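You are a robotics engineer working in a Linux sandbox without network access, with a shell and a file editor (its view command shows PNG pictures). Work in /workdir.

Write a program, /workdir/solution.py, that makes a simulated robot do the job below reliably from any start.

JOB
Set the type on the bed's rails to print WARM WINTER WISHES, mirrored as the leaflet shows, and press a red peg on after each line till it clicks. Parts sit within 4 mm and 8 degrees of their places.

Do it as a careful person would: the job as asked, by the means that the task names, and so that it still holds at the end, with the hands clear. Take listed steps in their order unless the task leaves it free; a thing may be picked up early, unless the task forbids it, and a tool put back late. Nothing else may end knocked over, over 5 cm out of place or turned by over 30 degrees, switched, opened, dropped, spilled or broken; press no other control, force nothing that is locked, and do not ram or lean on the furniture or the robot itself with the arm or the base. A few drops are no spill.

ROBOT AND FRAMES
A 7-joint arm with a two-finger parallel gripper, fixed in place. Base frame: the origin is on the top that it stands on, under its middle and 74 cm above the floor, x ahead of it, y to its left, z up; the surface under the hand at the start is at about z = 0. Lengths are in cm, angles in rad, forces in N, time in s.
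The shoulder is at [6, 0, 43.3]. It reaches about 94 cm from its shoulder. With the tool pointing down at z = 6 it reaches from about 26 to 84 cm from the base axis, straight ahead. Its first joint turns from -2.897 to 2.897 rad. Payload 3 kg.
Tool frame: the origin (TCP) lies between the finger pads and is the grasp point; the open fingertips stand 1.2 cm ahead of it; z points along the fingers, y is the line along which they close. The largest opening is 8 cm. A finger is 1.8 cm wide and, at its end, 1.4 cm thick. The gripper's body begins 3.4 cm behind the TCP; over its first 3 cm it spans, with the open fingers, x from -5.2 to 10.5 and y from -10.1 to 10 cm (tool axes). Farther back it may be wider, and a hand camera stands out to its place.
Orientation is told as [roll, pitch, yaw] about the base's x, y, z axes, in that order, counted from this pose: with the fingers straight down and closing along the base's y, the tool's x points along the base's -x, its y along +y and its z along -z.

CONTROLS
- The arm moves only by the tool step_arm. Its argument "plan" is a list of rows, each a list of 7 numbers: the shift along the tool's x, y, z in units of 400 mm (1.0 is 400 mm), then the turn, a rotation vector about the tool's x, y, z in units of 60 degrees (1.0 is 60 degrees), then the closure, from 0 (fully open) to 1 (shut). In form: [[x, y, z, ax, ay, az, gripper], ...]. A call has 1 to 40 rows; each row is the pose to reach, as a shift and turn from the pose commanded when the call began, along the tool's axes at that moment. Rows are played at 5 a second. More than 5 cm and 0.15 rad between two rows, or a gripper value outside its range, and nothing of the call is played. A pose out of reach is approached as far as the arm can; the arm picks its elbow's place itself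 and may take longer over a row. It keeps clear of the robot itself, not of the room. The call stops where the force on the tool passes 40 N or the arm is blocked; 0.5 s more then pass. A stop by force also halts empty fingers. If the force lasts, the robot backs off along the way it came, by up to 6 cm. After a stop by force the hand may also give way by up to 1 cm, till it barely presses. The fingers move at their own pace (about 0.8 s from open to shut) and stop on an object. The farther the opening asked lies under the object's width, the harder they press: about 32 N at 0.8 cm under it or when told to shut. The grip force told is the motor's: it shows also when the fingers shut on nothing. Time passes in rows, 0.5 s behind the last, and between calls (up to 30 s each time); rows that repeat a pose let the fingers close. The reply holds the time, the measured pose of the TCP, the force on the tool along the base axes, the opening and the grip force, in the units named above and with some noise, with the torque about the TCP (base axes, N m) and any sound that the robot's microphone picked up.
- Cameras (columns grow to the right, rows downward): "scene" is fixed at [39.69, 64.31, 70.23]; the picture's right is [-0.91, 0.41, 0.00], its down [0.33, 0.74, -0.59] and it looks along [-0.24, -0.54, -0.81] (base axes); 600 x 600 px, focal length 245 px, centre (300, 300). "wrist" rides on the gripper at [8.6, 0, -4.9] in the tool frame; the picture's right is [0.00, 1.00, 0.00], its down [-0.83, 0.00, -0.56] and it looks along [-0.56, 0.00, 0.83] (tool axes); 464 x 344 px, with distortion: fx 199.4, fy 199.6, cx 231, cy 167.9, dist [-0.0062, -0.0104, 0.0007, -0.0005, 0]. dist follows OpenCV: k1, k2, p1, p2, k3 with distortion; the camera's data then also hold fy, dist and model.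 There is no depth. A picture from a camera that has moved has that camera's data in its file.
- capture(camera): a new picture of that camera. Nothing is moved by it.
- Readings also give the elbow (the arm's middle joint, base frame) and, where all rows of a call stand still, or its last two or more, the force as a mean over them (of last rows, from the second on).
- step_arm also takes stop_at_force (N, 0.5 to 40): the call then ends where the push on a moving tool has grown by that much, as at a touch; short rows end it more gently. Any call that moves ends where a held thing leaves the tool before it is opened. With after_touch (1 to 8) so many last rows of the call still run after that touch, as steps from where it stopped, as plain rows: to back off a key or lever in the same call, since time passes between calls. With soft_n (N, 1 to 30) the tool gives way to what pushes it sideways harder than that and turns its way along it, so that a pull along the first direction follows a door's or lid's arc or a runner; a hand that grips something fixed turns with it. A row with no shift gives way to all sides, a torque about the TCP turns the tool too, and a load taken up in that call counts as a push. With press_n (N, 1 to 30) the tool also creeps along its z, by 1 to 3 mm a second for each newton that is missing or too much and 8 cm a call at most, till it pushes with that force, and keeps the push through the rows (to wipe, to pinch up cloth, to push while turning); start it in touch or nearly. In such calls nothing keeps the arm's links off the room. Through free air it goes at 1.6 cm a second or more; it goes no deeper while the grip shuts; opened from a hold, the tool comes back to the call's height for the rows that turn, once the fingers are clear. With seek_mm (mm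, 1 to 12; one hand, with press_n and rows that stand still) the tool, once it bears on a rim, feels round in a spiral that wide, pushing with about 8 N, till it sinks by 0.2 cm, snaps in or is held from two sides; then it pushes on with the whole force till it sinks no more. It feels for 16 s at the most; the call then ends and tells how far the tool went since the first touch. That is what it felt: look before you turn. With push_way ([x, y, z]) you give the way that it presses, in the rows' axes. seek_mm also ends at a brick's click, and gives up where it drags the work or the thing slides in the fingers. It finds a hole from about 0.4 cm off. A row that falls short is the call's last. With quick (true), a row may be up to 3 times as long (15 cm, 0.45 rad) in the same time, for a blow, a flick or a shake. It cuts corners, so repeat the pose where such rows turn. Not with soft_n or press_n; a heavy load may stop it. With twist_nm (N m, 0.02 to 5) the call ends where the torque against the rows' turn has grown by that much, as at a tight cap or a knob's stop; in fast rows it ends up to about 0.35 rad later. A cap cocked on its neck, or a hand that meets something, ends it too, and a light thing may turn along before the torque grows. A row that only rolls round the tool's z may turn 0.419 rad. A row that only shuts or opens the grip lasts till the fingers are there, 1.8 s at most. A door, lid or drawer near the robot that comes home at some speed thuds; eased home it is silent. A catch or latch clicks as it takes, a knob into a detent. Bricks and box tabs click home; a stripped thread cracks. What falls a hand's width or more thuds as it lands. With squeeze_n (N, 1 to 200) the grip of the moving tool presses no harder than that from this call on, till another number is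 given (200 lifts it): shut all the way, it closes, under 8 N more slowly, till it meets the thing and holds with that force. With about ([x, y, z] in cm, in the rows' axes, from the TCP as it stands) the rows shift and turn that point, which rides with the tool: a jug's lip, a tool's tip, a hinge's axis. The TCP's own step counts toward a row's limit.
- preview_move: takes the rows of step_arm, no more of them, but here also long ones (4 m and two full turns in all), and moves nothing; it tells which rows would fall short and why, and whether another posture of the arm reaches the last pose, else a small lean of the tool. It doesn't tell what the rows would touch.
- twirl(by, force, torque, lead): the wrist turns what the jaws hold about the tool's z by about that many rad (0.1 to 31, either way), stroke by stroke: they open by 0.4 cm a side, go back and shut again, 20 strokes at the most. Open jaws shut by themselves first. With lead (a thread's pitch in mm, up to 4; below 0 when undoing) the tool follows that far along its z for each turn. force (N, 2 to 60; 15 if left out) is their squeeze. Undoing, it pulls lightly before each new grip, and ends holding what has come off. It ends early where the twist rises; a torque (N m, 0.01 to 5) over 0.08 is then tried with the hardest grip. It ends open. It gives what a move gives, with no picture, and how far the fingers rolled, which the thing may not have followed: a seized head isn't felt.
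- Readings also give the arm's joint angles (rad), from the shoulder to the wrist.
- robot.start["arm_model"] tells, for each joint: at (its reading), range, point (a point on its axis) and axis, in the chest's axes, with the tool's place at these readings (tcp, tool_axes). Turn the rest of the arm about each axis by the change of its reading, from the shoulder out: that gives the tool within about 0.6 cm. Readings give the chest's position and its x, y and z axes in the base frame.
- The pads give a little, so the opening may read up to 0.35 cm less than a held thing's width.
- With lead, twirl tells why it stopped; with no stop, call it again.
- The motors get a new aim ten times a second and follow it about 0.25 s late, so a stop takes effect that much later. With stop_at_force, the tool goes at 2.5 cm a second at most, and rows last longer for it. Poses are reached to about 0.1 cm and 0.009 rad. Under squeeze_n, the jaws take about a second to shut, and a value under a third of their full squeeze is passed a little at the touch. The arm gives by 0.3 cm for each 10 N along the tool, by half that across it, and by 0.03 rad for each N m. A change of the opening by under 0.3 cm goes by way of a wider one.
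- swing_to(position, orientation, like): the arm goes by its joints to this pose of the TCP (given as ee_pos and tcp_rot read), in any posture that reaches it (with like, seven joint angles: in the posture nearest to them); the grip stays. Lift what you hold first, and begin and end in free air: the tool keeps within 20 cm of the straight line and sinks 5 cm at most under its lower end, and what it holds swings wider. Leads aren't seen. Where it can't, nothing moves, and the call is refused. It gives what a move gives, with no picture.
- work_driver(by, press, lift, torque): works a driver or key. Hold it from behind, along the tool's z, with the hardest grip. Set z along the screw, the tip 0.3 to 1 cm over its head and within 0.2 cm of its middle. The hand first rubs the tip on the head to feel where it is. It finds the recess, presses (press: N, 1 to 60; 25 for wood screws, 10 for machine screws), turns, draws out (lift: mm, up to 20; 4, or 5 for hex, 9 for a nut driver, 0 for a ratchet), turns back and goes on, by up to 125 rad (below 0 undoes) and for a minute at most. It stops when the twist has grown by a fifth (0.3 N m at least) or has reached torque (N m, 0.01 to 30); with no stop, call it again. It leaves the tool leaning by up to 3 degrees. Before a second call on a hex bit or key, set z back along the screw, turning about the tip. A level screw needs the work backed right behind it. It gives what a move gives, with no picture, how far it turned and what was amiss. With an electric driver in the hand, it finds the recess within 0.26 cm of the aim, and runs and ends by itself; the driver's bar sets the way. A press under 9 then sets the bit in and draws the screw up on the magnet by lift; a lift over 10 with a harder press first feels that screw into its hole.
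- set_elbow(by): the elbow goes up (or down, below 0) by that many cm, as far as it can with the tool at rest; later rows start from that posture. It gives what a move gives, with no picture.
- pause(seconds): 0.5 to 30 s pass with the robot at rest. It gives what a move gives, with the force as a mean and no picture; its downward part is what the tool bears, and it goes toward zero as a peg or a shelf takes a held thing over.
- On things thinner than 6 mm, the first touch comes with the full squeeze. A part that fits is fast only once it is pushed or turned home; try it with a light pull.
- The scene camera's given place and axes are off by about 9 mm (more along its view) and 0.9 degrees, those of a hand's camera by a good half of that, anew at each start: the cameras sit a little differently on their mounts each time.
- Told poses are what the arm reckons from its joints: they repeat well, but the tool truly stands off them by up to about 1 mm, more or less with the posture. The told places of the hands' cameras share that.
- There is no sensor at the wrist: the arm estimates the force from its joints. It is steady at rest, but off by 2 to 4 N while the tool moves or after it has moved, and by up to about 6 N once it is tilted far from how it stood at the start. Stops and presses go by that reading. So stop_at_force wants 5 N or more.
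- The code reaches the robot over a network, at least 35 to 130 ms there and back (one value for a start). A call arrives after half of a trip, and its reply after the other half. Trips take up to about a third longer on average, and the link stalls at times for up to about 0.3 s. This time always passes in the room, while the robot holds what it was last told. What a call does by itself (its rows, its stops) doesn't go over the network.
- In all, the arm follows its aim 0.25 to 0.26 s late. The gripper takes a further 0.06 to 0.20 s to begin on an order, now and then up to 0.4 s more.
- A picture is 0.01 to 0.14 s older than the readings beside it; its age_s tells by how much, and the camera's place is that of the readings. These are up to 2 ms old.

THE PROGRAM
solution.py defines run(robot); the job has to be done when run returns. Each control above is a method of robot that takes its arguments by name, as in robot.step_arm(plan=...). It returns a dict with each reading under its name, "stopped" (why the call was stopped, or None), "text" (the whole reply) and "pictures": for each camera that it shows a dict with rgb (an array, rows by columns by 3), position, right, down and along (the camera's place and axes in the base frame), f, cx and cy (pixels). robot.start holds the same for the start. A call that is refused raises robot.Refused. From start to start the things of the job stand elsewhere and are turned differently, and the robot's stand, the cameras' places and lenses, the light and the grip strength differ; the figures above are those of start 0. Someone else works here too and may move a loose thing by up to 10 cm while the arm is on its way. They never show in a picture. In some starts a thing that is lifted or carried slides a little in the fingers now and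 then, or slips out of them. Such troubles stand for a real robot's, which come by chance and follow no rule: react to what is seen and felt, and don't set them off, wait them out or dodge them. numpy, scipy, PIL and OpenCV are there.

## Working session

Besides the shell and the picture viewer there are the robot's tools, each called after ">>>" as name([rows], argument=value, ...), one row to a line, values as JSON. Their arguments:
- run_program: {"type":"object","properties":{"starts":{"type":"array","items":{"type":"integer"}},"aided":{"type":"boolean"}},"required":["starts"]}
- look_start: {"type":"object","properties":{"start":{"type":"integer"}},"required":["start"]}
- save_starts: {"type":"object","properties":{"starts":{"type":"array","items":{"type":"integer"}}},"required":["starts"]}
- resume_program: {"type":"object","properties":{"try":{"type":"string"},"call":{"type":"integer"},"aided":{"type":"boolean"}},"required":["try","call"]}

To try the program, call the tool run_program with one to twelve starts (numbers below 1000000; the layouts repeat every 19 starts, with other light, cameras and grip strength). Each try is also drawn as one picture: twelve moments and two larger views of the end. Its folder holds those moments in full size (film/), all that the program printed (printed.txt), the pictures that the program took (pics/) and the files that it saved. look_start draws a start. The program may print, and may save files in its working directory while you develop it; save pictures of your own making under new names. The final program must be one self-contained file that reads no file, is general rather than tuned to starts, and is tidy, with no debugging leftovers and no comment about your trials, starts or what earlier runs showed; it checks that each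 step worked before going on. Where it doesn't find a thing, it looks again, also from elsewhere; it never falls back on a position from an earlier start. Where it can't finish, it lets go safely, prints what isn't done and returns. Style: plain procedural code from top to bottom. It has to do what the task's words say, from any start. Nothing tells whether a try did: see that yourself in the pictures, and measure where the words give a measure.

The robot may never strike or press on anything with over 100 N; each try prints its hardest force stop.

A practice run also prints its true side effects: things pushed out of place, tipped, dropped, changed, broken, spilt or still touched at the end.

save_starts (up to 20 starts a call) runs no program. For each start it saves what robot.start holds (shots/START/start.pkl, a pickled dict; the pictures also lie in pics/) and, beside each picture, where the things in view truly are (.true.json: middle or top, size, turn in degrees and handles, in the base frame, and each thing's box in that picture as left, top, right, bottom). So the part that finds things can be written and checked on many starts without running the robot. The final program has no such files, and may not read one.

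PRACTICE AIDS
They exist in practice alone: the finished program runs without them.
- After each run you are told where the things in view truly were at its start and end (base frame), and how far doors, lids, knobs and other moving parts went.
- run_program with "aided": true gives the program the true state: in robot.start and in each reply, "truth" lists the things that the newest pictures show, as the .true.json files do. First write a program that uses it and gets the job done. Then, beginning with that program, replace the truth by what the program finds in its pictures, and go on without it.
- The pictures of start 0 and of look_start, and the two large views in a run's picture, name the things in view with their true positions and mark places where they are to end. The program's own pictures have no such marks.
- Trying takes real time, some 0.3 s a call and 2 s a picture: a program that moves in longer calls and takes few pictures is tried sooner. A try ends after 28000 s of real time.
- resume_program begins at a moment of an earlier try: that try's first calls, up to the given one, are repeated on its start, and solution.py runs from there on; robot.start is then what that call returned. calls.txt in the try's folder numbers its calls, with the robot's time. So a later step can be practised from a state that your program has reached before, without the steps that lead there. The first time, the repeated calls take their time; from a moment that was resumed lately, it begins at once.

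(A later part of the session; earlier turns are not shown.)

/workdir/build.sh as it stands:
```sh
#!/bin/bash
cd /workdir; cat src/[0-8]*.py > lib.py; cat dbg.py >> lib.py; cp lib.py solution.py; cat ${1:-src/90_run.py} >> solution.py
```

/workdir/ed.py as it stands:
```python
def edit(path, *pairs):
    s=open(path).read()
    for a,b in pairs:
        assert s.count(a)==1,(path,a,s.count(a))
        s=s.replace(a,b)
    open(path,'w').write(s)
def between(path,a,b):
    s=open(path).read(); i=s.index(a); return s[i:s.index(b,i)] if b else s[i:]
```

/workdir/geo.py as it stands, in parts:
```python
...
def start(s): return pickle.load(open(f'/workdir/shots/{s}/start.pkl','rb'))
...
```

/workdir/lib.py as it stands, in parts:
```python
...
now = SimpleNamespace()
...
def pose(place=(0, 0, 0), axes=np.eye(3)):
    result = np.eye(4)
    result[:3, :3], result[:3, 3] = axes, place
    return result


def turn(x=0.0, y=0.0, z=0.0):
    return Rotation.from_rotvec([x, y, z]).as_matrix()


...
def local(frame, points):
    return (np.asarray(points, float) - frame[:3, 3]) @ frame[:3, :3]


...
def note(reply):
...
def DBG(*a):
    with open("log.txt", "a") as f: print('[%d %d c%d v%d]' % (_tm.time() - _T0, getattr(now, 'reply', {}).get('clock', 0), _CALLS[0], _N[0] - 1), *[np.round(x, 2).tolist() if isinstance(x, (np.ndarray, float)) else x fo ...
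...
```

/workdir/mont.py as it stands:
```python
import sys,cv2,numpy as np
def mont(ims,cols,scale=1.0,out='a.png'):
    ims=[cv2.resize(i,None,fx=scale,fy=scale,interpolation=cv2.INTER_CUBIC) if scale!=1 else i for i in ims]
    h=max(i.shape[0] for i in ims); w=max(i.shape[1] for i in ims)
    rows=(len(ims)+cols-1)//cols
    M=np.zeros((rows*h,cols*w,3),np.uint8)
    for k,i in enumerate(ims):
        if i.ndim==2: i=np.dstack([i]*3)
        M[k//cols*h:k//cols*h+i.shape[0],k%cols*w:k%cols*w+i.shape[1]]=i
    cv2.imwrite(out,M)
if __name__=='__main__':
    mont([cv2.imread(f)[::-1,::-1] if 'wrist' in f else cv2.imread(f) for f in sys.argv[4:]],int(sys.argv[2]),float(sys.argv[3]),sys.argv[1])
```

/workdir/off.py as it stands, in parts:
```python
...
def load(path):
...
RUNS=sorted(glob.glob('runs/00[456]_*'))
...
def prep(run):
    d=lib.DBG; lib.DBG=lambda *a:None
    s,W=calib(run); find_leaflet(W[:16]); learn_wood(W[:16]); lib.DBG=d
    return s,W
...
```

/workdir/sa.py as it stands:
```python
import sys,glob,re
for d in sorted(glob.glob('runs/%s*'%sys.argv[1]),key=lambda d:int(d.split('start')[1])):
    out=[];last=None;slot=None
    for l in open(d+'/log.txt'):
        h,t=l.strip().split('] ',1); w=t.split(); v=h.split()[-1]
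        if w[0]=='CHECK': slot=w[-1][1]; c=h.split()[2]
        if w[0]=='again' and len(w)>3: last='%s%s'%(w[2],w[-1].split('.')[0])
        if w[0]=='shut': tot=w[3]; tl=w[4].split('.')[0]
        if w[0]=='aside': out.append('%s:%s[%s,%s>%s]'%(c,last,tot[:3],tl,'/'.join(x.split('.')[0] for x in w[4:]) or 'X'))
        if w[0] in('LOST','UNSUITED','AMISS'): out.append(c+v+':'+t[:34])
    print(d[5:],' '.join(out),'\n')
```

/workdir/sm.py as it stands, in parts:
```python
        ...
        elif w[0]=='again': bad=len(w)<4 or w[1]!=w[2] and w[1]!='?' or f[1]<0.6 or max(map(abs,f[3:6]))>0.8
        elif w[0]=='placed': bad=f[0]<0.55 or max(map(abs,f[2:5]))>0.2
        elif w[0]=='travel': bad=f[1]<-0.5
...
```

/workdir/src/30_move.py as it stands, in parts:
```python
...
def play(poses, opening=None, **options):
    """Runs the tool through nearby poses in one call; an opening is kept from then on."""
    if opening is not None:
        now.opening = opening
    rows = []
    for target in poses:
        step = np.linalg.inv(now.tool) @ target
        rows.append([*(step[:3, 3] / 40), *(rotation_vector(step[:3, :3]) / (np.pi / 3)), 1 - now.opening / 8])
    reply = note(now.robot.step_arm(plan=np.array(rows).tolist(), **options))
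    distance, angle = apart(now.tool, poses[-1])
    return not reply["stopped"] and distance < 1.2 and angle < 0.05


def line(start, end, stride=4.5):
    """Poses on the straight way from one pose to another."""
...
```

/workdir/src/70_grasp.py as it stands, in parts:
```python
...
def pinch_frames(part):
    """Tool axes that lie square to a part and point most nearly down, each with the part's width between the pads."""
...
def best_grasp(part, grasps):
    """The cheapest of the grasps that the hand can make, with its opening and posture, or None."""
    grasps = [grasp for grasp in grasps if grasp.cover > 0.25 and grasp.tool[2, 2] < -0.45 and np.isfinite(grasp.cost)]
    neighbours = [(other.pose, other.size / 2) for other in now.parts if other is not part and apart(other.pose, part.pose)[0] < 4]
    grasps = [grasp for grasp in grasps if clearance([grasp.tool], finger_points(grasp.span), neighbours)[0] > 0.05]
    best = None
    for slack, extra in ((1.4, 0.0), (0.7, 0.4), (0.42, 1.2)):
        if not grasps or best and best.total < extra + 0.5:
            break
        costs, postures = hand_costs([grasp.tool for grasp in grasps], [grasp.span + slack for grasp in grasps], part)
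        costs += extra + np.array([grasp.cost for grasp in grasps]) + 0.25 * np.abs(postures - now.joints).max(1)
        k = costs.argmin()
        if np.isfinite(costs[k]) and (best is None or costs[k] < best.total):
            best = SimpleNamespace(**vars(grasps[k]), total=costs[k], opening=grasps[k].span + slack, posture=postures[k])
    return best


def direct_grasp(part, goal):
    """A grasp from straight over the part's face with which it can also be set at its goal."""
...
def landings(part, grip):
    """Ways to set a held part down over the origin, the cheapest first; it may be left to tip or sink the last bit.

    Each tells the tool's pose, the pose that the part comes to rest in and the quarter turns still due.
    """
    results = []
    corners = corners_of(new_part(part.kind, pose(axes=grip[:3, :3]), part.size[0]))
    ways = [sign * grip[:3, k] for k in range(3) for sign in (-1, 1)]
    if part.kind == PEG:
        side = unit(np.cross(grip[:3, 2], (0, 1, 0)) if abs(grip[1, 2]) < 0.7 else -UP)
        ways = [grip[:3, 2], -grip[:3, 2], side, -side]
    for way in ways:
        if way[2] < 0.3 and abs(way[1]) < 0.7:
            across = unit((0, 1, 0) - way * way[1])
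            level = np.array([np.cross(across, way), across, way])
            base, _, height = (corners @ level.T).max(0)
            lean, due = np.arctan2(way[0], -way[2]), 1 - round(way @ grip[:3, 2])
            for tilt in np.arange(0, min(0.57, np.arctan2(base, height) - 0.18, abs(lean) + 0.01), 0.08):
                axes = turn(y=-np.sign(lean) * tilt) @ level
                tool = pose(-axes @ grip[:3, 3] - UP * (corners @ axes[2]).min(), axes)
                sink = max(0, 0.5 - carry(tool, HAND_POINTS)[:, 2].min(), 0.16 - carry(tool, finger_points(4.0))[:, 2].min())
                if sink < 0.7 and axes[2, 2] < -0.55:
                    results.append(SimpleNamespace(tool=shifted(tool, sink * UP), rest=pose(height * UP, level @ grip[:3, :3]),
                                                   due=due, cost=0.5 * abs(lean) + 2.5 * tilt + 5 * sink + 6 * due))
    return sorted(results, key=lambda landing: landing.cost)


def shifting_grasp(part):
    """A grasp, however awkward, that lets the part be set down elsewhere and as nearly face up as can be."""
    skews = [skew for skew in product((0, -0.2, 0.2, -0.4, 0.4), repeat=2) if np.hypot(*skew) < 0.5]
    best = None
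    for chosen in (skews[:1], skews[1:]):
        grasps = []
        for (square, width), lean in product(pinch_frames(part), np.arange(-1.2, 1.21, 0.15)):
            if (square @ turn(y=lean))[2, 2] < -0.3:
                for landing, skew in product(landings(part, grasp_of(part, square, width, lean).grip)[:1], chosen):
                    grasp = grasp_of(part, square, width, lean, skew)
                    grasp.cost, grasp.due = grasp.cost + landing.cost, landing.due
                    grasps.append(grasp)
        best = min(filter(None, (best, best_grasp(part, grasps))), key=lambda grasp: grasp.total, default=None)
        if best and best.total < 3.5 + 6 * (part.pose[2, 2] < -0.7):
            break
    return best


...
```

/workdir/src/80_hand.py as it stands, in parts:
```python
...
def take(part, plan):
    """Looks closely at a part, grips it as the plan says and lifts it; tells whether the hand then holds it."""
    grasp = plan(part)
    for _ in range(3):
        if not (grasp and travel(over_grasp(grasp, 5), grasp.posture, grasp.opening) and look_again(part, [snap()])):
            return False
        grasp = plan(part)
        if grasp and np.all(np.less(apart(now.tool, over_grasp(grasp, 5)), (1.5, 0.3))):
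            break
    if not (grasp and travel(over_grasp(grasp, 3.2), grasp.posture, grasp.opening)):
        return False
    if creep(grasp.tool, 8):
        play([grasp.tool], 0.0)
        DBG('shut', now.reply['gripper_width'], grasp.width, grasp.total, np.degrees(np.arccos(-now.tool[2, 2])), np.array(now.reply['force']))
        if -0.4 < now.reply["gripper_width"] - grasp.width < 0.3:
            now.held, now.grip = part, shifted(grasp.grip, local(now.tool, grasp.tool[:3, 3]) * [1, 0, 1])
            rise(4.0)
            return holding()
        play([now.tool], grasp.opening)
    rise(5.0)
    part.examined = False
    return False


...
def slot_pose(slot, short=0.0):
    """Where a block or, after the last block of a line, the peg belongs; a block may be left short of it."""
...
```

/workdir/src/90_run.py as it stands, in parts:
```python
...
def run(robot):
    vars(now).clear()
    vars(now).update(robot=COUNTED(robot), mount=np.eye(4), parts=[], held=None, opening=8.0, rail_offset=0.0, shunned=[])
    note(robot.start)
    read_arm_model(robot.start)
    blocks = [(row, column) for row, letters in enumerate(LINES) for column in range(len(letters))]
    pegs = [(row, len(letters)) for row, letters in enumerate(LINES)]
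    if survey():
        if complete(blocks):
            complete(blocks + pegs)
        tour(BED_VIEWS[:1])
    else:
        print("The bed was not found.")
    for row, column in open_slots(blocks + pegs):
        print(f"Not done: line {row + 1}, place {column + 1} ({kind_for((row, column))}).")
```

View /workdir/a.png

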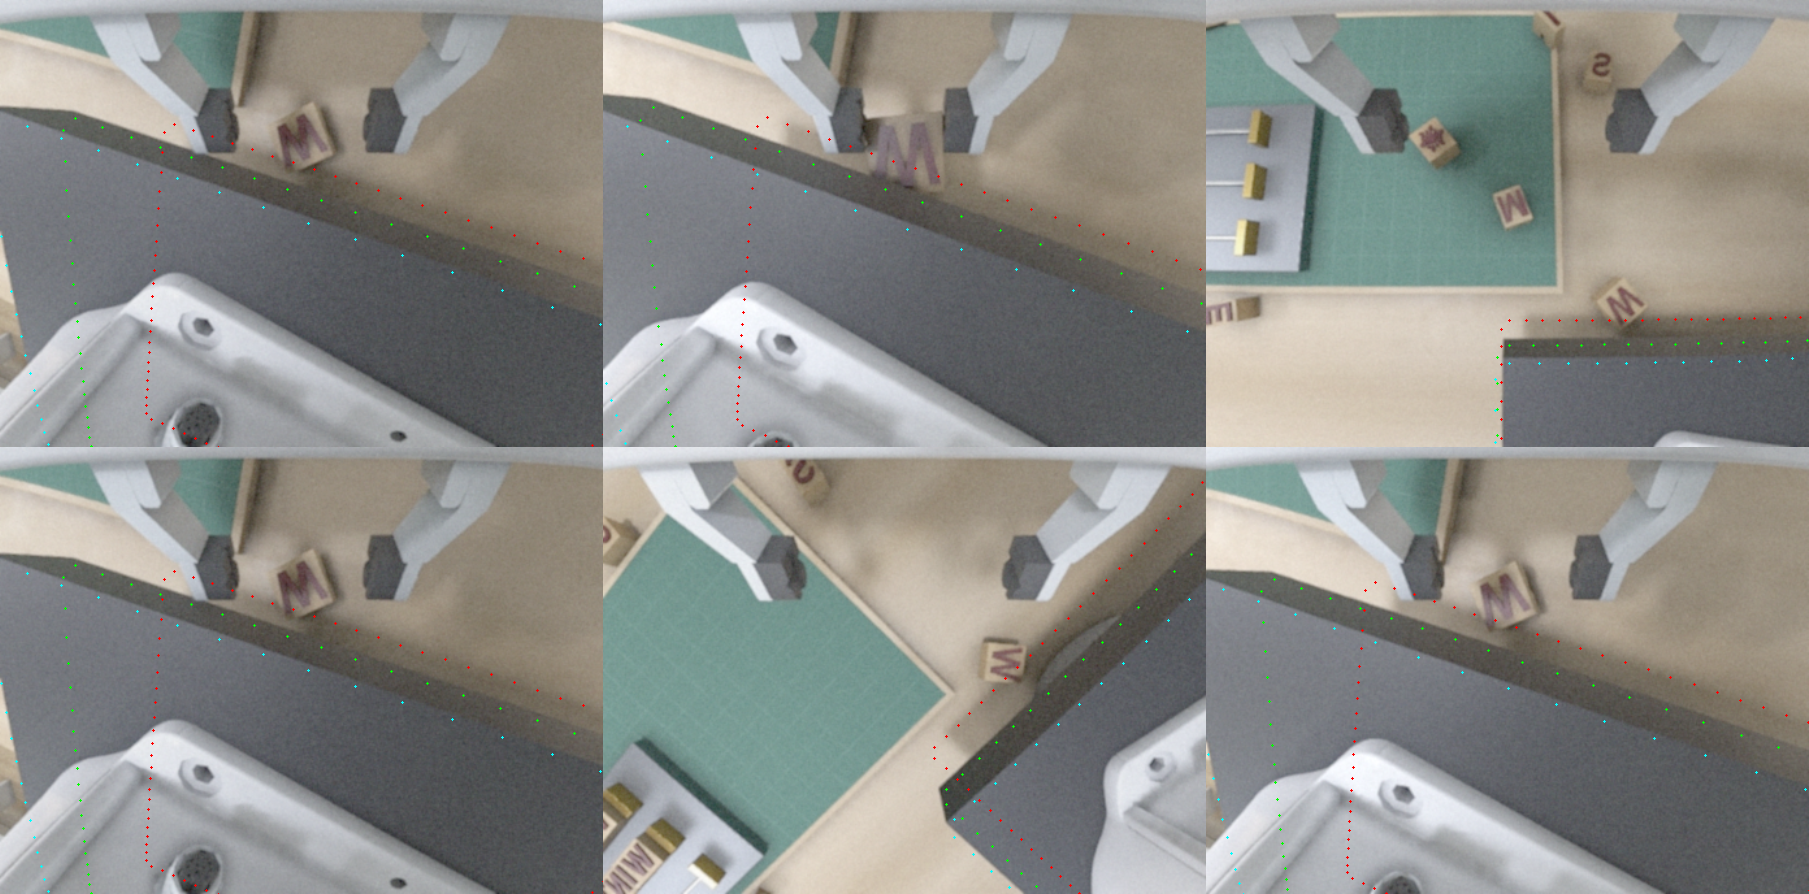

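```bash
cd /workdir && export OMP_NUM_THREADS=1 OPENBLAS_NUM_THREADS=1; python - <<'E'
from ed import *
edit('src/70_grasp.py',('''    best = None
    for chosen in (skews[:1], skews[1:]):
        grasps = []
        for (square, width), lean in product(pinch_frames(part), np.arange(-1.2, 1.21, 0.15)):
''','''    wide_skews = list(product((0, -0.1, 0.1, -0.2, 0.2), (-0.5, 0.5, -0.62, 0.62)))
    best = None
    for chosen, step, good_enough in ((skews[:1], 0.15, 3.5), (skews[1:], 0.15, np.inf), (wide_skews, 0.075, np.inf)):
        grasps = []
        for (square, width), lean in product(pinch_frames(part), np.arange(-1.2, 1.21, step)):
'''),('best.total < 3.5 + 6 * (part','best.total < good_enough + 6 * (part'))
edit('src/80_hand.py',('''        if -0.4 < now.reply["gripper_width"] - grasp.width < 0.3:''','''        if grasp.width - 0.4 < now.reply["gripper_width"] < max(grasp.width + 0.3, grasp.span):'''))
E
./build.sh; cat > t32.py <<'E'
from off import *
import time, multiprocessing as mp
cv2.setNumThreads(1)
def one(run):
    s,W=prep(run); now.parts=pickle.load(open(run+'/parts.pkl','rb')); out=[]; t0=time.time(); note(start(s%19)); rng=np.random.default_rng(0)
    for p in now.parts: p.slot=None
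    for p in list(now.parts):
        goal=slot_pose((1,2)) if p.kind!='o' else slot_pose((1,6))
        g=direct_grasp(p,goal) if p.kind!='?' else None
        if g and g.total<2: continue
        p0=p.pose.copy(); T=[]
        for k in range(6):
            p.pose=pose(p0[:3,3]+rng.normal(size=3)*[.15,.15,.03],turn(z=rng.normal()*.03)@p0[:3,:3]); g=shifting_grasp(p); T.append('X' if not g else '%.1f'%(g.total-6*g.due))
        p.pose=p0
        if 'X' in T or max(map(float,T))>3.5: out.append('%s t%d %s %s'%(p.kind,np.degrees(np.arccos(np.clip(p.pose[2,2],-1,1))),local(now.bed,p.pose[:3,3])[:2].round().astype(int),' '.join(T)))
    return s,out,round(time.time()-t0)
with mp.Pool(2) as P:
    for r in P.imap(one,[r for r in RUNS if int(r.split('start')[1])<19]): print(*r,flush=True)
E
python t32.py
```

```text
0 [] 7
15 ['W t0 [ 39 -10] 4.7 5.0 4.7 4.6 4.7 4.6', 'I t0 [-38  14] 4.3 4.1 4.0 3.7 4.2 4.0'] 77
6 [] 22
1 [] 7
10 [] 18
11 [] 11
2 [] 14
3 ['o t89 [21 -4] 4.7 4.7 4.8 4.8 5.0 4.9'] 65
4 [] 9
5 ['? t89 [-19 -13] 4.3 4.4 4.2 3.5 4.2 4.4'] 24
7 [] 30
8 [] 19
9 [] 5
13 [] 25
14 [] 25
16 ['? t89 [-37  -6] 6.3 6.3 0.3 6.3 6.2 0.8', '? t89 [25 21] 4.7 4.9 4.8 4.8 5.0 4.9'] 32
17 [] 9
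18 ['? t89 [-30  21] 1.7 1.3 1.2 4.9 5.1 1.4'] 29
```

```bash
cd /workdir && python - <<'E'
from ed import *
edit('src/70_grasp.py',('5 * sink + 6 * due','5 * sink + 5 * due'),('good_enough + 6 * (part','good_enough + 5 * (part'))
edit('src/30_move.py',('''    reply = note(now.robot.step_arm(plan=np.array(rows).tolist(), **options))
''','''    try:
        reply = note(now.robot.step_arm(plan=np.array(rows).tolist(), **options))
    except now.robot.Refused:
        DBG('REFUSED')
        return False
'''))
edit('src/90_run.py',('print("The bed was not found.")','print("The hand could not get a close look at the bed.")'))
edit('sm.py',("elif w[0]=='placed': bad=f[0]<0.55 or max(map(abs,f[2:5]))>0.2","elif w[0]=='placed': bad=f[-1]==0 and (f[0]<0.55 or max(map(abs,f[2:5]))>0.2)"))
E
./build.sh
```

```text
(no output)
```

>>> run_program(starts=[21,44,64,29,88,52])

```text
start 21: the program ran to its end; ended at 743 s after 481 calls; force stops 0; side effects: none; picture: runs/019_start21/film.png
truly, at the start (base frame, cm): letter w block middle [76.0, -18.7, 1.2], turned 88.0 degrees; letter a block middle [58.6, -29.2, 2.1], turned 115.0 degrees; letter r block middle [54.3, -4.8, 1.2], turned -48.0 degrees; snowflake block middle [10.3, -23.5, 2.1], turned 83.0 degrees; letter w block middle [33.0, -36.2, 2.1], turned -59.0 degrees; letter i block middle [4.9, -34.0, 2.1], turned 152.0 degrees; letter n block middle [67.6, -44.6, 1.6], turned 4.0 degrees; letter t block middle [50.8, -37.1, 2.1], turned 80.0 degrees; letter e block middle [26.8, -40.4, 2.1], turned 73.0 degrees; letter r block middle [58.2, -17.6, 2.1], turned -83.0 degrees; letter w block middle [29.9, -13.0, 1.2], turned -162.0 degrees; letter i block middle [59.5, -37.4, 2.1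], turned 143.0 degrees; letter s block middle [38.9, -45.7, 1.1], turned -73.0 degrees; letter h block middle [19.6, -33.8, 2.1], turned -25.0 degrees; letter e block middle [72.2, -40.8, 2.1], turned -106.0 degrees; letter s block middle [5.6, -38.8, 2.1], turned -46.0 degrees
truly, at the end (base frame, cm): letter w block middle [33.0, -19.7, 3.2], turned -180.0 degrees; letter a block middle [35.7, -29.3, 3.2], turned 180.0 degrees; letter r block middle [43.1, -24.6, 3.2], turned 180.0 degrees; letter m block middle [40.1, -29.3, 3.2], turned -180.0 degrees; snowflake block middle [42.7, -29.3, 3.2], turned 0.0 degrees; letter w block middle [33.1, -29.3, 3.2], turned 180.0 degrees; letter i block middle [35.1, -24.5, 3.2], turned 180.0 degrees; letter n block middle [36.8, -24.5, 3.2], turned 0.0 degrees; letter t block middle [39.0, -24.5, 3.2], turned 180.0 degrees; letter e block middle [41.1, -24.6, 3.2], turned 180.0 degrees; letter r block middle [37.9, -29.3, 3.2], turned 180.0 degrees; letter w block middle [32.9, -24.5, 3.2], turned 180.0 degrees; letter i block middle [35.2, -19.7, 3.2], turned -180.0 degrees; letter s block middle [43.0, -19.7, 3.2], turned 180.0 degrees; letter h block middle [39.0, -19.7, 3.2], turned 180.0 degrees; letter e block middle [41.0, -19.7, 3.2], turned -180.0 degrees

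start 44: the program ran to its end; ended at 844 s after 518 calls; force stops 0; side effects: none; picture: runs/019_start44/film.png
truly, at the start (base frame, cm): letter w block middle [21.8, 72.1, 1.2], turned -43.0 degrees; letter a block middle [45.8, 49.0, 1.1], turned -125.0 degrees; letter r block middle [24.1, 60.4, 2.1], turned -44.0 degrees; letter m block middle [39.4, -6.4, 1.8], turned 30.0 degrees; snowflake block middle [25.8, 12.0, 2.1], turned -85.0 degrees; letter w block middle [35.1, 41.0, 2.1], turned -178.0 degrees; letter i block middle [34.0, -5.3, 2.1], turned 85.0 degrees; letter n block middle [34.7, 58.8, 2.1], turned -37.0 degrees; letter t block middle [35.7, 35.5, 2.1], turned 39.0 degrees; letter e block middle [40.1, 16.7, 2.1], turned 63.0 degrees; letter r block middle [11.0, 39.1, 1.2], turned -138.0 degrees; letter w block middle [42.0, 10.8, 2.1], turned -51.0 degrees; letter i block middle [25.4, 65.9, 1.2], turned 95.0 degrees; letter s block middle [40.0, 2.3, 2.1], turned 104.0 degrees; letter h block middle [21.3, 7.1, 2.1], turned 79.0 degrees; letter e block middle [39.1, 22.8, 2.1], turned -178.0 degrees
truly, at the end (base frame, cm): letter w block middle [29.3, 23.1, 3.2], turned -90.0 degrees; letter a block middle [29.3, 25.7, 3.2], turned -90.0 degrees; letter r block middle [24.5, 33.3, 3.2], turned -90.0 degrees; letter m block middle [29.3, 30.1, 3.2], turned -90.0 degrees; snowflake block middle [29.3, 32.7, 3.2], turned -90.0 degrees; letter w block middle [24.4, 23.0, 3.2], turned -90.0 degrees; letter i block middle [19.7, 25.2, 3.2], turned -90.0 degrees; letter n block middle [24.5, 26.8, 3.2], turned 90.0 degrees; letter t block middle [24.5, 29.1, 3.2], turned -90.0 degrees; letter e block middle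 [19.7, 31.0, 3.2], turned -90.0 degrees; letter r block middle [29.3, 27.9, 3.2], turned -90.0 degrees; letter w block middle [19.7, 23.0, 3.2], turned -90.0 degrees; letter i block middle [24.5, 25.1, 3.2], turned 90.0 degrees; letter s block middle [19.7, 26.9, 3.2], turned -90.0 degrees; letter h block middle [19.7, 29.0, 3.2], turned -90.0 degrees; letter e block middle [24.5, 31.2, 3.2], turned -90.0 degrees

start 64: the program ran to its end; ended at 729 s after 473 calls; force stops 0; side effects: none; picture: runs/019_start64/film.png
truly, at the start (base frame, cm): letter w block middle [1.6, 58.3, 1.2], turned 158.0 degrees; letter a block middle [42.2, 57.7, 2.1], turned -179.0 degrees; letter r block middle [16.1, 57.0, 2.1], turned 101.0 degrees; letter m block middle [43.7, 27.8, 1.8], turned 38.0 degrees; snowflake block middle [27.1, 3.1, 1.7], turned 162.0 degrees; letter w block middle [43.9, 35.8, 1.8], turned 14.0 degrees; letter i block middle [32.3, 23.8, 2.1], turned 92.0 degrees; letter n block middle [27.6, 68.5, 2.1], turned 148.0 degrees; letter t block middle [33.2, 58.9, 2.1], turned 0.0 degrees; letter e block middle [40.8, 7.5, 2.1], turned 106.0 degrees; letter r block middle [39.4, 76.5, 1.2], turned -82.0 degrees; letter w block middle [37.7, 16.5, 2.1], turned -25.0 degrees; letter i block middle [24.8, 52.8, 2.1], turned 112.0 degrees; letter s block middle [44.2, 13.8, 1.7], turned -132.0 degrees; letter h block middle [7.6, 34.6, 1.2], turned -24.0 degrees; letter e block middle [38.2, 47.9, 2.1], turned -10.0 degrees
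truly, at the end (base frame, cm): letter w block middle [29.4, 33.2, 3.2], turned -90.0 degrees; letter a block middle [29.4, 35.8, 3.2], turned -90.0 degrees; letter r block middle [29.4, 38.0, 3.2], turned -90.0 degrees; letter m block middle [29.3, 40.2, 3.2], turned -90.0 degrees; snowflake block middle [29.3, 42.7, 3.2], turned -90.0 degrees; letter w block middle [19.8, 33.0, 3.2], turned -90.0 degrees; letter i block middle [24.6, 35.1, 3.2], turned 90.0 degrees; letter n block middle [24.6, 36.8, 3.2], turned 90.0 degrees; letter t block middle [24.5, 39.0, 3.2], turned -90.0 degrees; letter e block middle [24.5, 41.1, 3.2], turned -90.0 degrees; letter r block middle [24.5, 43.2, 3.2], turned -90.0 degrees; letter w block middle [24.5, 33.0, 3.2], turned -90.0 degrees; letter i block middle [19.7, 35.2, 3.2], turned 90.0 degrees; letter s block middle [19.7, 36.9, 3.2], turned -90.0 degrees; letter h block middle [19.7, 39.0, 3.2], turned -90.0 degrees; letter e block middle [19.7, 41.0, 3.2], turned -89.0 degrees

start 29: the program ran to its end; ended at 849 s after 542 calls; force stops 0; side effects: none; picture: runs/019_start29/film.png
truly, at the start (base frame, cm): letter w block middle [40.7, 37.7, 1.2], turned 98.0 degrees; letter a block middle [63.9, 35.1, 2.1], turned 52.0 degrees; letter r block middle [58.5, 38.7, 2.1], turned 78.0 degrees; letter m block middle [43.3, -6.6, 2.1], turned 138.0 degrees; snowflake block middle [46.1, -2.5, 2.1], turned 172.0 degrees; letter w block middle [25.8, 0.5, 2.1], turned -53.0 degrees; letter i block middle [27.4, -15.5, 1.7], turned 154.0 degrees; letter n block middle [54.2, 33.5, 2.1], turned -73.0 degrees; letter t block middle [67.8, 24.7, 2.1], turned -31.0 degrees; letter e block middle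 [36.3, 0.8, 2.1], turned 79.0 degrees; letter r block middle [59.6, 48.7, 1.1], turned 134.0 degrees; letter w block middle [64.1, 11.1, 2.1], turned -149.0 degrees; letter i block middle [75.8, 31.3, 2.1], turned -8.0 degrees; letter s block middle [57.7, 1.3, 1.1], turned -57.0 degrees; letter h block middle [24.7, -7.0, 2.1], turned -88.0 degrees; letter e block middle [77.1, 24.8, 2.1], turned -91.0 degrees
truly, at the end (base frame, cm): letter w block middle [44.1, 9.7, 3.2], turned -135.0 degrees; letter a block middle [46.0, 11.6, 3.2], turned -135.0 degrees; letter r block middle [47.5, 13.1, 3.2], turned -135.0 degrees; letter m block middle [49.1, 14.7, 3.2], turned -135.0 degrees; snowflake block middle [50.9, 16.5, 3.2], turned 45.0 degrees; letter w block middle [40.6, 13.0, 3.2], turned -135.0 degrees; letter i block middle [38.8, 18.0, 3.2], turned -135.0 degrees; letter n block middle [43.3, 15.7, 3.2], turned 45.0 degrees; letter t block middle [44.9, 17.3, 3.2], turned -135.0 degrees; letter e block middle [46.5, 18.8, 3.2], turned -135.0 degrees; letter r block middle [47.9, 20.3, 3.2], turned -135.0 degrees; letter w block middle [37.3, 16.5, 3.2], turned -135.0 degrees; letter i block middle [42.2, 14.5, 3.2], turned -135.0 degrees; letter s block middle [44.4, 23.6, 3.2], turned -135.0 degrees; letter h block middle [41.5, 20.7, 3.2], turned -135.0 degrees; letter e block middle [42.9, 22.1, 3.2], turned -135.0 degrees

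start 88: the program ran to its end; ended at 463 s after 243 calls; force stops 0; side effects: none; picture: runs/019_start88/film.png
truly, at the start (base frame, cm): letter w block middle [21.1, 67.7, 2.1], turned 132.0 degrees; letter a block middle [5.7, 46.5, 1.2], turned -175.0 degrees; letter r block middle [36.8, 55.3, 2.1], turned -81.0 degrees; letter m block middle [41.4, 38.5, 2.1], turned -51.0 degrees; snowflake block middle [38.3, 17.1, 2.1], turned 173.0 degrees; letter w block middle [32.1, 25.0, 2.1], turned -97.0 degrees; letter i block middle [13.5, 38.7, 1.6], turned -86.0 degrees; letter n block middle [16.3, 80.4, 1.0], turned 33.0 degrees; letter t block middle [25.2, 73.8, 2.1], turned 140.0 degrees; letter e block middle [23.1, 16.5, 2.1], turned -69.0 degrees; letter r block middle [42.8, 52.0, 2.1], turned -17.0 degrees; letter w block middle [31.9, 6.2, 1.2], turned -157.0 degrees; letter i block middle [5.9, 60.3, 1.2], turned 32.0 degrees; letter s block middle [43.9, 26.4, 1.8], turned 123.0 degrees; letter h block middle [36.2, 34.4, 2.1], turned -156.0 degrees; letter e block middle [41.0, 67.3, 2.1], turned 54.0 degrees
truly, at the end (base frame, cm): letter w block middle [29.3, 38.1, 3.2], turned -90.0 degrees; letter a block middle [29.2, 40.7, 3.2], turned -90.0 degrees; letter r block middle [29.2, 42.9, 3.2], turned -90.0 degrees; letter m block middle [29.3, 45.2, 3.2], turned -90.0 degrees; snowflake block middle [29.2, 47.8, 3.2], turned -90.0 degrees; letter w block middle [24.4, 38.0, 3.2], turned -90.0 degrees; letter i block middle [13.5, 38.7, 1.6], turned -86.0 degrees; letter n block middle [25.6, 84.1, 1.0], turned 34.0 degrees; letter t block middle [25.2, 73.8, 2.1], turned 140.0 degrees; letter e block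 middle [23.1, 16.5, 2.1], turned -69.0 degrees; letter r block middle [42.8, 52.0, 2.1], turned -17.0 degrees; letter w block middle [31.9, 6.2, 1.2], turned -157.0 degrees; letter i block middle [24.4, 40.2, 3.2], turned 90.0 degrees; letter s block middle [43.9, 26.4, 1.8], turned 124.0 degrees; letter h block middle [36.2, 34.4, 2.1], turned -156.0 degrees; letter e block middle [41.0, 67.3, 2.1], turned 54.0 degrees
Not done: line 2, place 3 (N).
Not done: line 2, place 4 (T).
Not done: line 2, place 5 (E).
Not done: line 2, place 6 (R).
Not done: line 3, place 1 (W).
Not done: line 3, place 2 (I).
Not done: line 3, place 3 (S).
Not done: line 3, place 4 (H).
Not done: line 3, place 5 (E).
Not done: line 3, place 6 (S).
Not done: line 1, place 6 (o).
Not done: line 2, place 7 (o).
Not done: line 3, place 7 (o).

start 52: the program ran to its end; ended at 829 s after 509 calls; force stops 0; side effects: pressed on wallx- with the arm or base; picture: runs/019_start52/film.png
truly, at the start (base frame, cm): letter w block middle [33.2, 58.1, 2.1], turned 124.0 degrees; letter a block middle [16.6, 73.0, 1.2], turned 100.0 degrees; letter r block middle [22.1, 55.3, 2.1], turned 74.0 degrees; letter m block middle [45.5, 29.3, 1.2], turned 2.0 degrees; snowflake block middle [41.1, 12.1, 2.1], turned -132.0 degrees; letter w block middle [38.0, 32.6, 2.1], turned 2.0 degrees; letter i block middle [6.1, 32.4, 1.2], turned 134.0 degrees; letter n block middle [42.6, 46.0, 2.1], turned -44.0 degrees; letter t block middle [41.0, 56.9, 2.1], turned -106.0 degrees; letter e block middle [28.3, 6.3, 2.1], turned 41.0 degrees; letter r block middle [5.6, 39.2, 1.2], turned -178.0 degrees; letter w block middle [6.6, 25.4, 1.2], turned 158.0 degrees; letter i block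 middle [10.6, 36.4, 1.2], turned -173.0 degrees; letter s block middle [35.2, 7.4, 2.1], turned -175.0 degrees; letter h block middle [22.0, 11.5, 2.1], turned -122.0 degrees; letter e block middle [8.5, 44.8, 1.2], turned -51.0 degrees
truly, at the end (base frame, cm): letter w block middle [29.3, 28.1, 3.2], turned -90.0 degrees; letter a block middle [29.3, 30.7, 3.2], turned -90.0 degrees; letter r block middle [29.3, 32.9, 3.2], turned -90.0 degrees; letter m block middle [29.3, 35.2, 3.2], turned -90.0 degrees; snowflake block middle [29.4, 37.7, 3.2], turned -90.0 degrees; letter w block middle [24.5, 27.9, 3.2], turned -90.0 degrees; letter i block middle [19.7, 30.2, 3.2], turned 90.0 degrees; letter n block middle [24.5, 31.7, 3.2], turned -90.0 degrees; letter t block middle [24.5, 33.9, 3.2], turned -90.0 degrees; letter e block middle [19.7, 35.9, 3.2], turned -90.0 degrees; letter r block middle [24.6, 38.2, 3.2], turned -90.0 degrees; letter w block middle [19.7, 28.0, 3.2], turned -90.0 degrees; letter i block middle [24.5, 30.1, 3.2], turned 90.0 degrees; letter s block middle [19.7, 31.9, 3.2], turned -90.0 degrees; letter h block middle [19.7, 34.0, 3.2], turned -90.0 degrees; letter e block middle [24.5, 36.1, 3.2], turned -90.0 degrees
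```

```bash
cd /workdir && ls && wc -l src/*.py && python sm.py 019 2>&1 | head -100
```

```text
a.png
b.png
base.py
big.txt
build.sh
c.png
c6.pkl
cal.pkl
dbg.py
ed.py
exp1.py
exp2.py
exp3.py
exp4.py
exp5.py
exp6.py
geo.py
glyphs.pkl
held.pkl
lib.py
mont.py
off.py
old
pegs.pkl
pics
runs
sa.py
shots
sl.py
sm.py
solution.py
src
start0
t1.py
t10.py
t11.py
t12.py
t13.py
t14.py
t15.py
t16.py
t17.py
t18.py
t19.py
t2.py
t20.py
t21.py
t22.py
t23.py
t24.py
t25.py
t26.py
t27.py
t28.py
t29.py
t3.py
t30.py
t31.py
t32.py
t4.py
t5.py
t6.py
t7.py
t8.py
t9.py
v1.py
v2.py
v3.py
   76 src/00_head.py
   73 src/10_geom.py
  150 src/20_arm.py
  134 src/30_move.py
  105 src/40_cam.py
   88 src/50_edges.py
   85 src/55_bed.py
  479 src/60_parts.py
  180 src/70_grasp.py
  471 src/80_hand.py
   41 src/90_run.py
 1882 total
== 019_start21 [1084 738 c479 v103] fills 26 aside 4 lost 0 seek 1 snap 3 scan 1 | 
   [0 0 c0 v1] mat 0.75
   [69 38 c32 v17] scan *?AEEHIIMNRRSTWWWooo 20 []
   [131 82 c56 v20] placed W 0.96 0.96 [-0.21, -0.05, -0.0] [-0.01, 0.02, 0.04] 0.0
   [833 566 c382 v82] again ? ? 2.0 0.58 0.0 [-0.1, -0.01, -0.0] tilt 90.09
   [1031 699 c457 v98] again o o 2.16 0.89 True [-0.03, 0.07, 0.03] tilt 0.85
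   [1084 738 c479 v103] placed o 0.84 True [-0.02, -0.0, -0.0] [0.59, -0.11, 9.96] 0
== 019_start29 [1188 845 c540 v125] fills 32 aside 9 lost 0 seek 1 snap 3 scan 1 | 
   [0 0 c0 v1] mat 0.71
   [65 35 c32 v17] scan *??AEEHIIMNRSTWWWooo 20 []
   [590 416 c267 v65] again ? R 2.12 0.54 0.93 [-0.21, 0.47, -1.02] tilt 21.64
   [597 423 c272 v66] grip R 0.41 [0.06, -0.01, -0.27] [0.03, -0.75, -0.02] 2.92
   [602 425 c274 v67] grip R 0.34 [0.01, -0.0, 0.01] [0.09, -0.34, -0.06] 2.92
   [612 432 c279 v68] again R ? 2.0 0.75 0.0 [-0.14, -0.28, 0.05] tilt 90.1
   [644 455 c293 v72] again ? S 2.18 0.91 0.93 [-0.81, -0.01, -0.3] tilt 0.08
   [1103 786 c502 v115] again o o 2.16 0.85 True [0.36, 0.1, 0.36] tilt 6.69
   [1110 790 c504 v116] again o o 2.16 0.87 True [-0.03, -0.01, 0.01] tilt 7.17
   [1188 845 c540 v125] placed o 0.85 True [0.08, 0.03, -0.0] [0.29, -0.17, 10.74] 0
   [1188 845 c540 v125] placed o 0.89 True [0.07, 0.01, -0.0] [0.38, 0.13, -2.46] 0
   [1188 845 c540 v125] placed o 0.72 True [0.06, 0.02, -0.0] [0.37, -0.09, -3.84] 0
== 019_start44 [1197 839 c516 v117] fills 31 aside 6 lost 0 seek 1 snap 3 scan 1 | 
   [0 0 c0 v1] mat 0.64
   [72 38 c32 v17] scan *?EEHIIMNRRSSTWWWooo 20 []
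   [153 105 c64 v26] again ? ? 2.0 0.59 0.0 [0.06, 0.11, -0.2] tilt 90.27
   [181 129 c74 v29] grip ? 0.75 [0.33, -0.02, 0.32] [0.19, 1.04, -0.13] 2.95
   [204 143 c81 v31] again ? A 2.22 1.01 0.96 [0.84, 0.53, -0.31] tilt 0.14
   [1197 839 c516 v117] placed o 0.87 True [0.01, 0.03, -0.0] [0.5, -0.11, 0.67] 0
   [1197 839 c516 v117] placed o 0.86 True [-0.0, 0.03, -0.0] [0.7, 0.13, 4.46] 0
== 019_start52 [1158 826 c507 v111] fills 33 aside 6 lost 0 seek 2 snap 3 scan 1 | 
   [0 0 c0 v1] mat 0.78
   [72 37 c32 v17] scan *?AEEHIINRRSSTWWWooo 20 [[34.0, -9.0]]
   [255 163 c105 v32] again ? ? 2.4 0.59 0.0 [0.04, -0.13, 0.16] tilt 89.68
   [885 614 c396 v88] STOP step_arm stopped in row 27: the arm was blocked (forearm on something outside); | HEARD None
   [886 623 c397 v88] STOP step_arm stopped in row 1: the arm was blocked (forearm on something outside);  | HEARD None
   [887 623 c398 v88] STOP step_arm stopped in row 1: the arm was blocked (forearm on something outside);  | HEARD None
   [888 625 c399 v88] STOP step_arm stopped in row 1: the arm was blocked (forearm on something outside);  | HEARD None
   [891 626 c400 v88] STOP step_arm stopped in row 2: the arm was blocked; the commanded pose is now the m | HEARD None
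   [893 629 c401 v88] STOP step_arm stopped in row 1: the arm was blocked; the commanded pose is now the m | HEARD None
   [897 634 c402 v88] STOP step_arm stopped in row 2: the arm was blocked (forearm on something outside);  | HEARD None
   [898 638 c403 v88] STOP step_arm stopped in row 1: the arm was blocked (forearm on something outside);  | HEARD None
   [903 640 c404 v88] STOP step_arm stopped in row 2: the arm was blocked (forearm on something outside);  | HEARD None
   [903 643 c405 v88] STOP step_arm stopped in row 1: the arm was blocked (forearm on something outside);  | HEARD None
   [908 644 c406 v88] STOP step_arm stopped in row 2: the arm was blocked (forearm on something outside);  | HEARD None
   [909 647 c407 v88] STOP step_arm stopped in row 1: the arm was blocked; the commanded pose is now the m | HEARD None
   [1011 725 c448 v99] placed I 0.39 0.6 [-0.0, 0.04, -0.0] [-0.02, -0.0, -0.81] 0.0
   [1158 826 c507 v111] placed o 0.8 True [0.11, 0.05, -0.0] [0.3, -0.0, 14.83] 0
   [1158 826 c507 v111] placed I 0.36 0.56 [0.01, 0.04, -0.0] [-0.01, -0.0, -0.28] 0.0
== 019_start64 [1003 726 c471 v103] fills 26 aside 4 lost 0 seek 3 snap 3 scan 1 | 
   [0 0 c0 v1] mat 0.64
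   [62 34 c32 v17] scan *AEEHIIMNRRSSTWWWooo 20 []
   [536 390 c246 v57] grip R 0.6 [0.35, 0.01, 0.03] [0.26, 0.58, -0.09] 2.93
   [1003 726 c471 v103] placed o 0.85 True [0.05, -0.06, -0.0] [0.38, 0.03, -4.25] 0
   [1003 726 c471 v103] placed o 0.85 True [0.08, -0.07, -0.0] [0.29, -0.0, -0.28] 0
== 019_start88 [637 424 c240 v81] fills 37 aside 0 lost 0 seek 0 snap 0 scan 5 | Not done: line 2, place 3 (N). Not done:
   [0 0 c0 v1] mat 0.79
   [66 39 c32 v17] scan *?AEEHIIMRRSSTWWWooo 20 []
   [344 236 c160 v41] again ? ? 3.0 0.25 0.0 [1.64, -0.68, 0.5] tilt 90.01
   [352 242 c164 v43] scan ?EEHIRSSTWooo 20 []
   [467 319 c198 v60] scan ?EEHIRSSTWooo 20 [[34.0, -9.0]]
   [541 374 c206 v64] scan ?EEHIRSSTWooo 20 []
   [596 412 c236 v79] scan ?EEHIRSSTWooo 20 []
```

```bash
cd /workdir && python sa.py 019 2>&1 | head -80; cat sl.py; cat off.py
```

```text
019_start21 c90:M0[1.4,25>25/0] c184:N18[0.3,0>16/0] c364:?89[6.6,8>6/90] c378:?90[2.1,8>54/27] 

019_start29 c88:M0[0.0,0>0/0] c139:W0[0.7,25>25/0] c251:?90[5.2,1>0/90] c265:R21[1.0,5>17/0] c279:?90[2.5,43>20/27] c293:?90[1.9,17>45/27] c324:W0[0.4,17>16/0] c392:H0[0.7,34>34/0] c502:o7[0.5,9>17/0] 

019_start44 c64:?90[5.6,34>24/32] c143:*0[0.7,17>16/0] c280:W0[0.0,0>0/0] c353:H0[0.9,42>43/0] c403:S0[0.6,17>17/0] c478:o0[1.5,17>17/0] 

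019_start52 c91:?90[5.4,8>8/90] c105:?89[2.0,42>19/27] c260:W0[2.9,25>21/4] c326:H0[1.2,34>34/0] c359:E0[0.6,25>24/0] c407:S29[2.3,25>16/0] 

019_start64 c84:M27[2.8,2>20/4] c116:*25[1.2,30>17/0] c239:R0[2.3,28>25/0] c270:W26[1.0,5>20/4] 

019_start88  

import sys,re
run,a,b=sys.argv[1],int(sys.argv[2]),int(sys.argv[3]); skip=sys.argv[4].split(',') if len(sys.argv)>4 else ['travel']
for l in open('runs/%s/log.txt'%run.replace('_','_start')):
    h,t=l.strip().split('] ',1); c=int(h.split()[2][1:])
    if a<=c<=b and t.split()[0] not in skip and 'changed by as' not in t: print(*h.split()[2:],t.replace(', ',',')[:130])
import pickle,sys,types
sys.path.insert(0,'/workdir')
import lib
from lib import *
from geo import start,truth
from mont import mont
def setup(s):
    st=start(s%19); vars(now).clear()
    now.mount,now.parts,now.opening,now.held,now.shunned=np.eye(4),[],8.0,None,[]
    note(st); now.aim=now.tool; read_arm_model(st); return st
def load(path):
    V=[]
    with open(path+'/views.pkl','rb') as f:
        while True:
            try: V.append(SimpleNamespace(maps={},**pickle.load(f)))
            except EOFError:
                if int(path.split('/')[-1][:3])<=5:
                    for v in V: v.centre=v.centre-0.5
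                return V
import os,glob
np.set_printoptions(precision=3,suppress=True,linewidth=200)
def calib(run,n=None):
    s=int(run.split('start')[1]); setup(s); V=load(run); W=[v for v in V[2:] if v.on_hand]
    if os.path.exists(run+'/cal.pkl'): now.mount,now.bed=pickle.load(open(run+'/cal.pkl','rb'))
    else:
        now.bed=find_mat(V[:1])[1]; calibrate(W[:4]); calibrate(W[:n or 16]); pickle.dump((now.mount,now.bed),open(run+'/cal.pkl','wb'))
    now.leaflet = now.bed @ pose((*LEAFLET_FOOT, 0), turn(x=np.pi / 2 - LEAFLET_LEAN))
    return s,W
def rect(v,frame,w,h,s,img=None):
    X,Y=np.meshgrid(np.arange(-w/2+s/2,w/2,s),np.arange(h/2-s/2,-h/2,-s))
    uv=project(v,carry(frame,np.dstack([X,Y,0*X]))).astype(np.float32)
    return cv2.remap(v.rgb if img is None else img,uv,None,cv2.INTER_CUBIC), cv2.remap(open_view(v),uv,None,cv2.INTER_LINEAR)
RUNS=sorted(glob.glob('runs/00[456]_*'))
lib.DBG=lambda *a:print(*[np.round(x, 2).tolist() if isinstance(x, (np.ndarray, float)) else x for x in a])

def prep(run):
    d=lib.DBG; lib.DBG=lambda *a:None
    s,W=calib(run); find_leaflet(W[:16]); learn_wood(W[:16]); lib.DBG=d
    return s,W
def short(t):
    n=t['name']; return '*' if 'snow' in n else 'o' if 'peg' in n else n.split()[1].upper() if 'letter' in n else n
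def crop(v,c,half=3.2,px=160,parts=()):
    cam=camera_of(v); d=np.linalg.norm(c-cam[:3,3]); p=project(v,c); r=half*200/local(cam,c)[2]
    k=px/(2*r); M=np.array([[-k,0,px/2+k*p[0]],[0,-k,px/2+k*p[1]]])
    im=cv2.warpAffine(v.rgb[:,:,::-1],M,(px,px),flags=cv2.INTER_CUBIC)
    im=np.clip(im*(170/max(np.percentile(im,95),40)),0,255).astype(np.uint8).copy()
    for part in parts:
        pts,shown=facing_edges(part,local(part.pose,cam[:3,3]))
        q=project(v,carry(part.pose,pts[shown]))@M[:,:2].T+M[:,2]
        for a in q: cv2.circle(im,(int(a[0]*8),int(a[1]*8)),6,(255,255,0),-1,cv2.LINE_AA,3)
    return im
def restore(v):
    vars(now).update(v.state)
def overlay(v,parts,scale=2.0,box_=None):
    im=cv2.resize(v.rgb[:,:,::-1],None,fx=scale,fy=scale,interpolation=cv2.INTER_CUBIC)
    im=np.clip(im*(190/max(np.percentile(im,95),40)),0,255).astype(np.uint8).copy()
    for part in parts:
        pts,shown=facing_edges(part,local(part.pose,camera_of(v)[:3,3])); sp=carry(part.pose,pts[shown])
        sp=sp[(local(camera_of(v),sp)[:,2]>2)&sees(v,sp)]
        for a in (project(v,sp)+.5)*scale-.5: cv2.circle(im,(int(a[0]*8),int(a[1]*8)),8,(255,255,0),-1,cv2.LINE_AA,3)
    if box_: im=im[int(box_[1]*scale):int(box_[3]*scale),int(box_[0]*scale):int(box_[2]*scale)]
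    im=im[::-1,::-1].copy(); cv2.putText(im,str(v.number),(4,18),0,0.6,(0,255,255),2)
    return im
def show(v,scale=1.5,box_=None,marks=True):
    restore(v); return overlay(v,([now.held] if now.held else now.parts) if marks else [],scale,box_)
```

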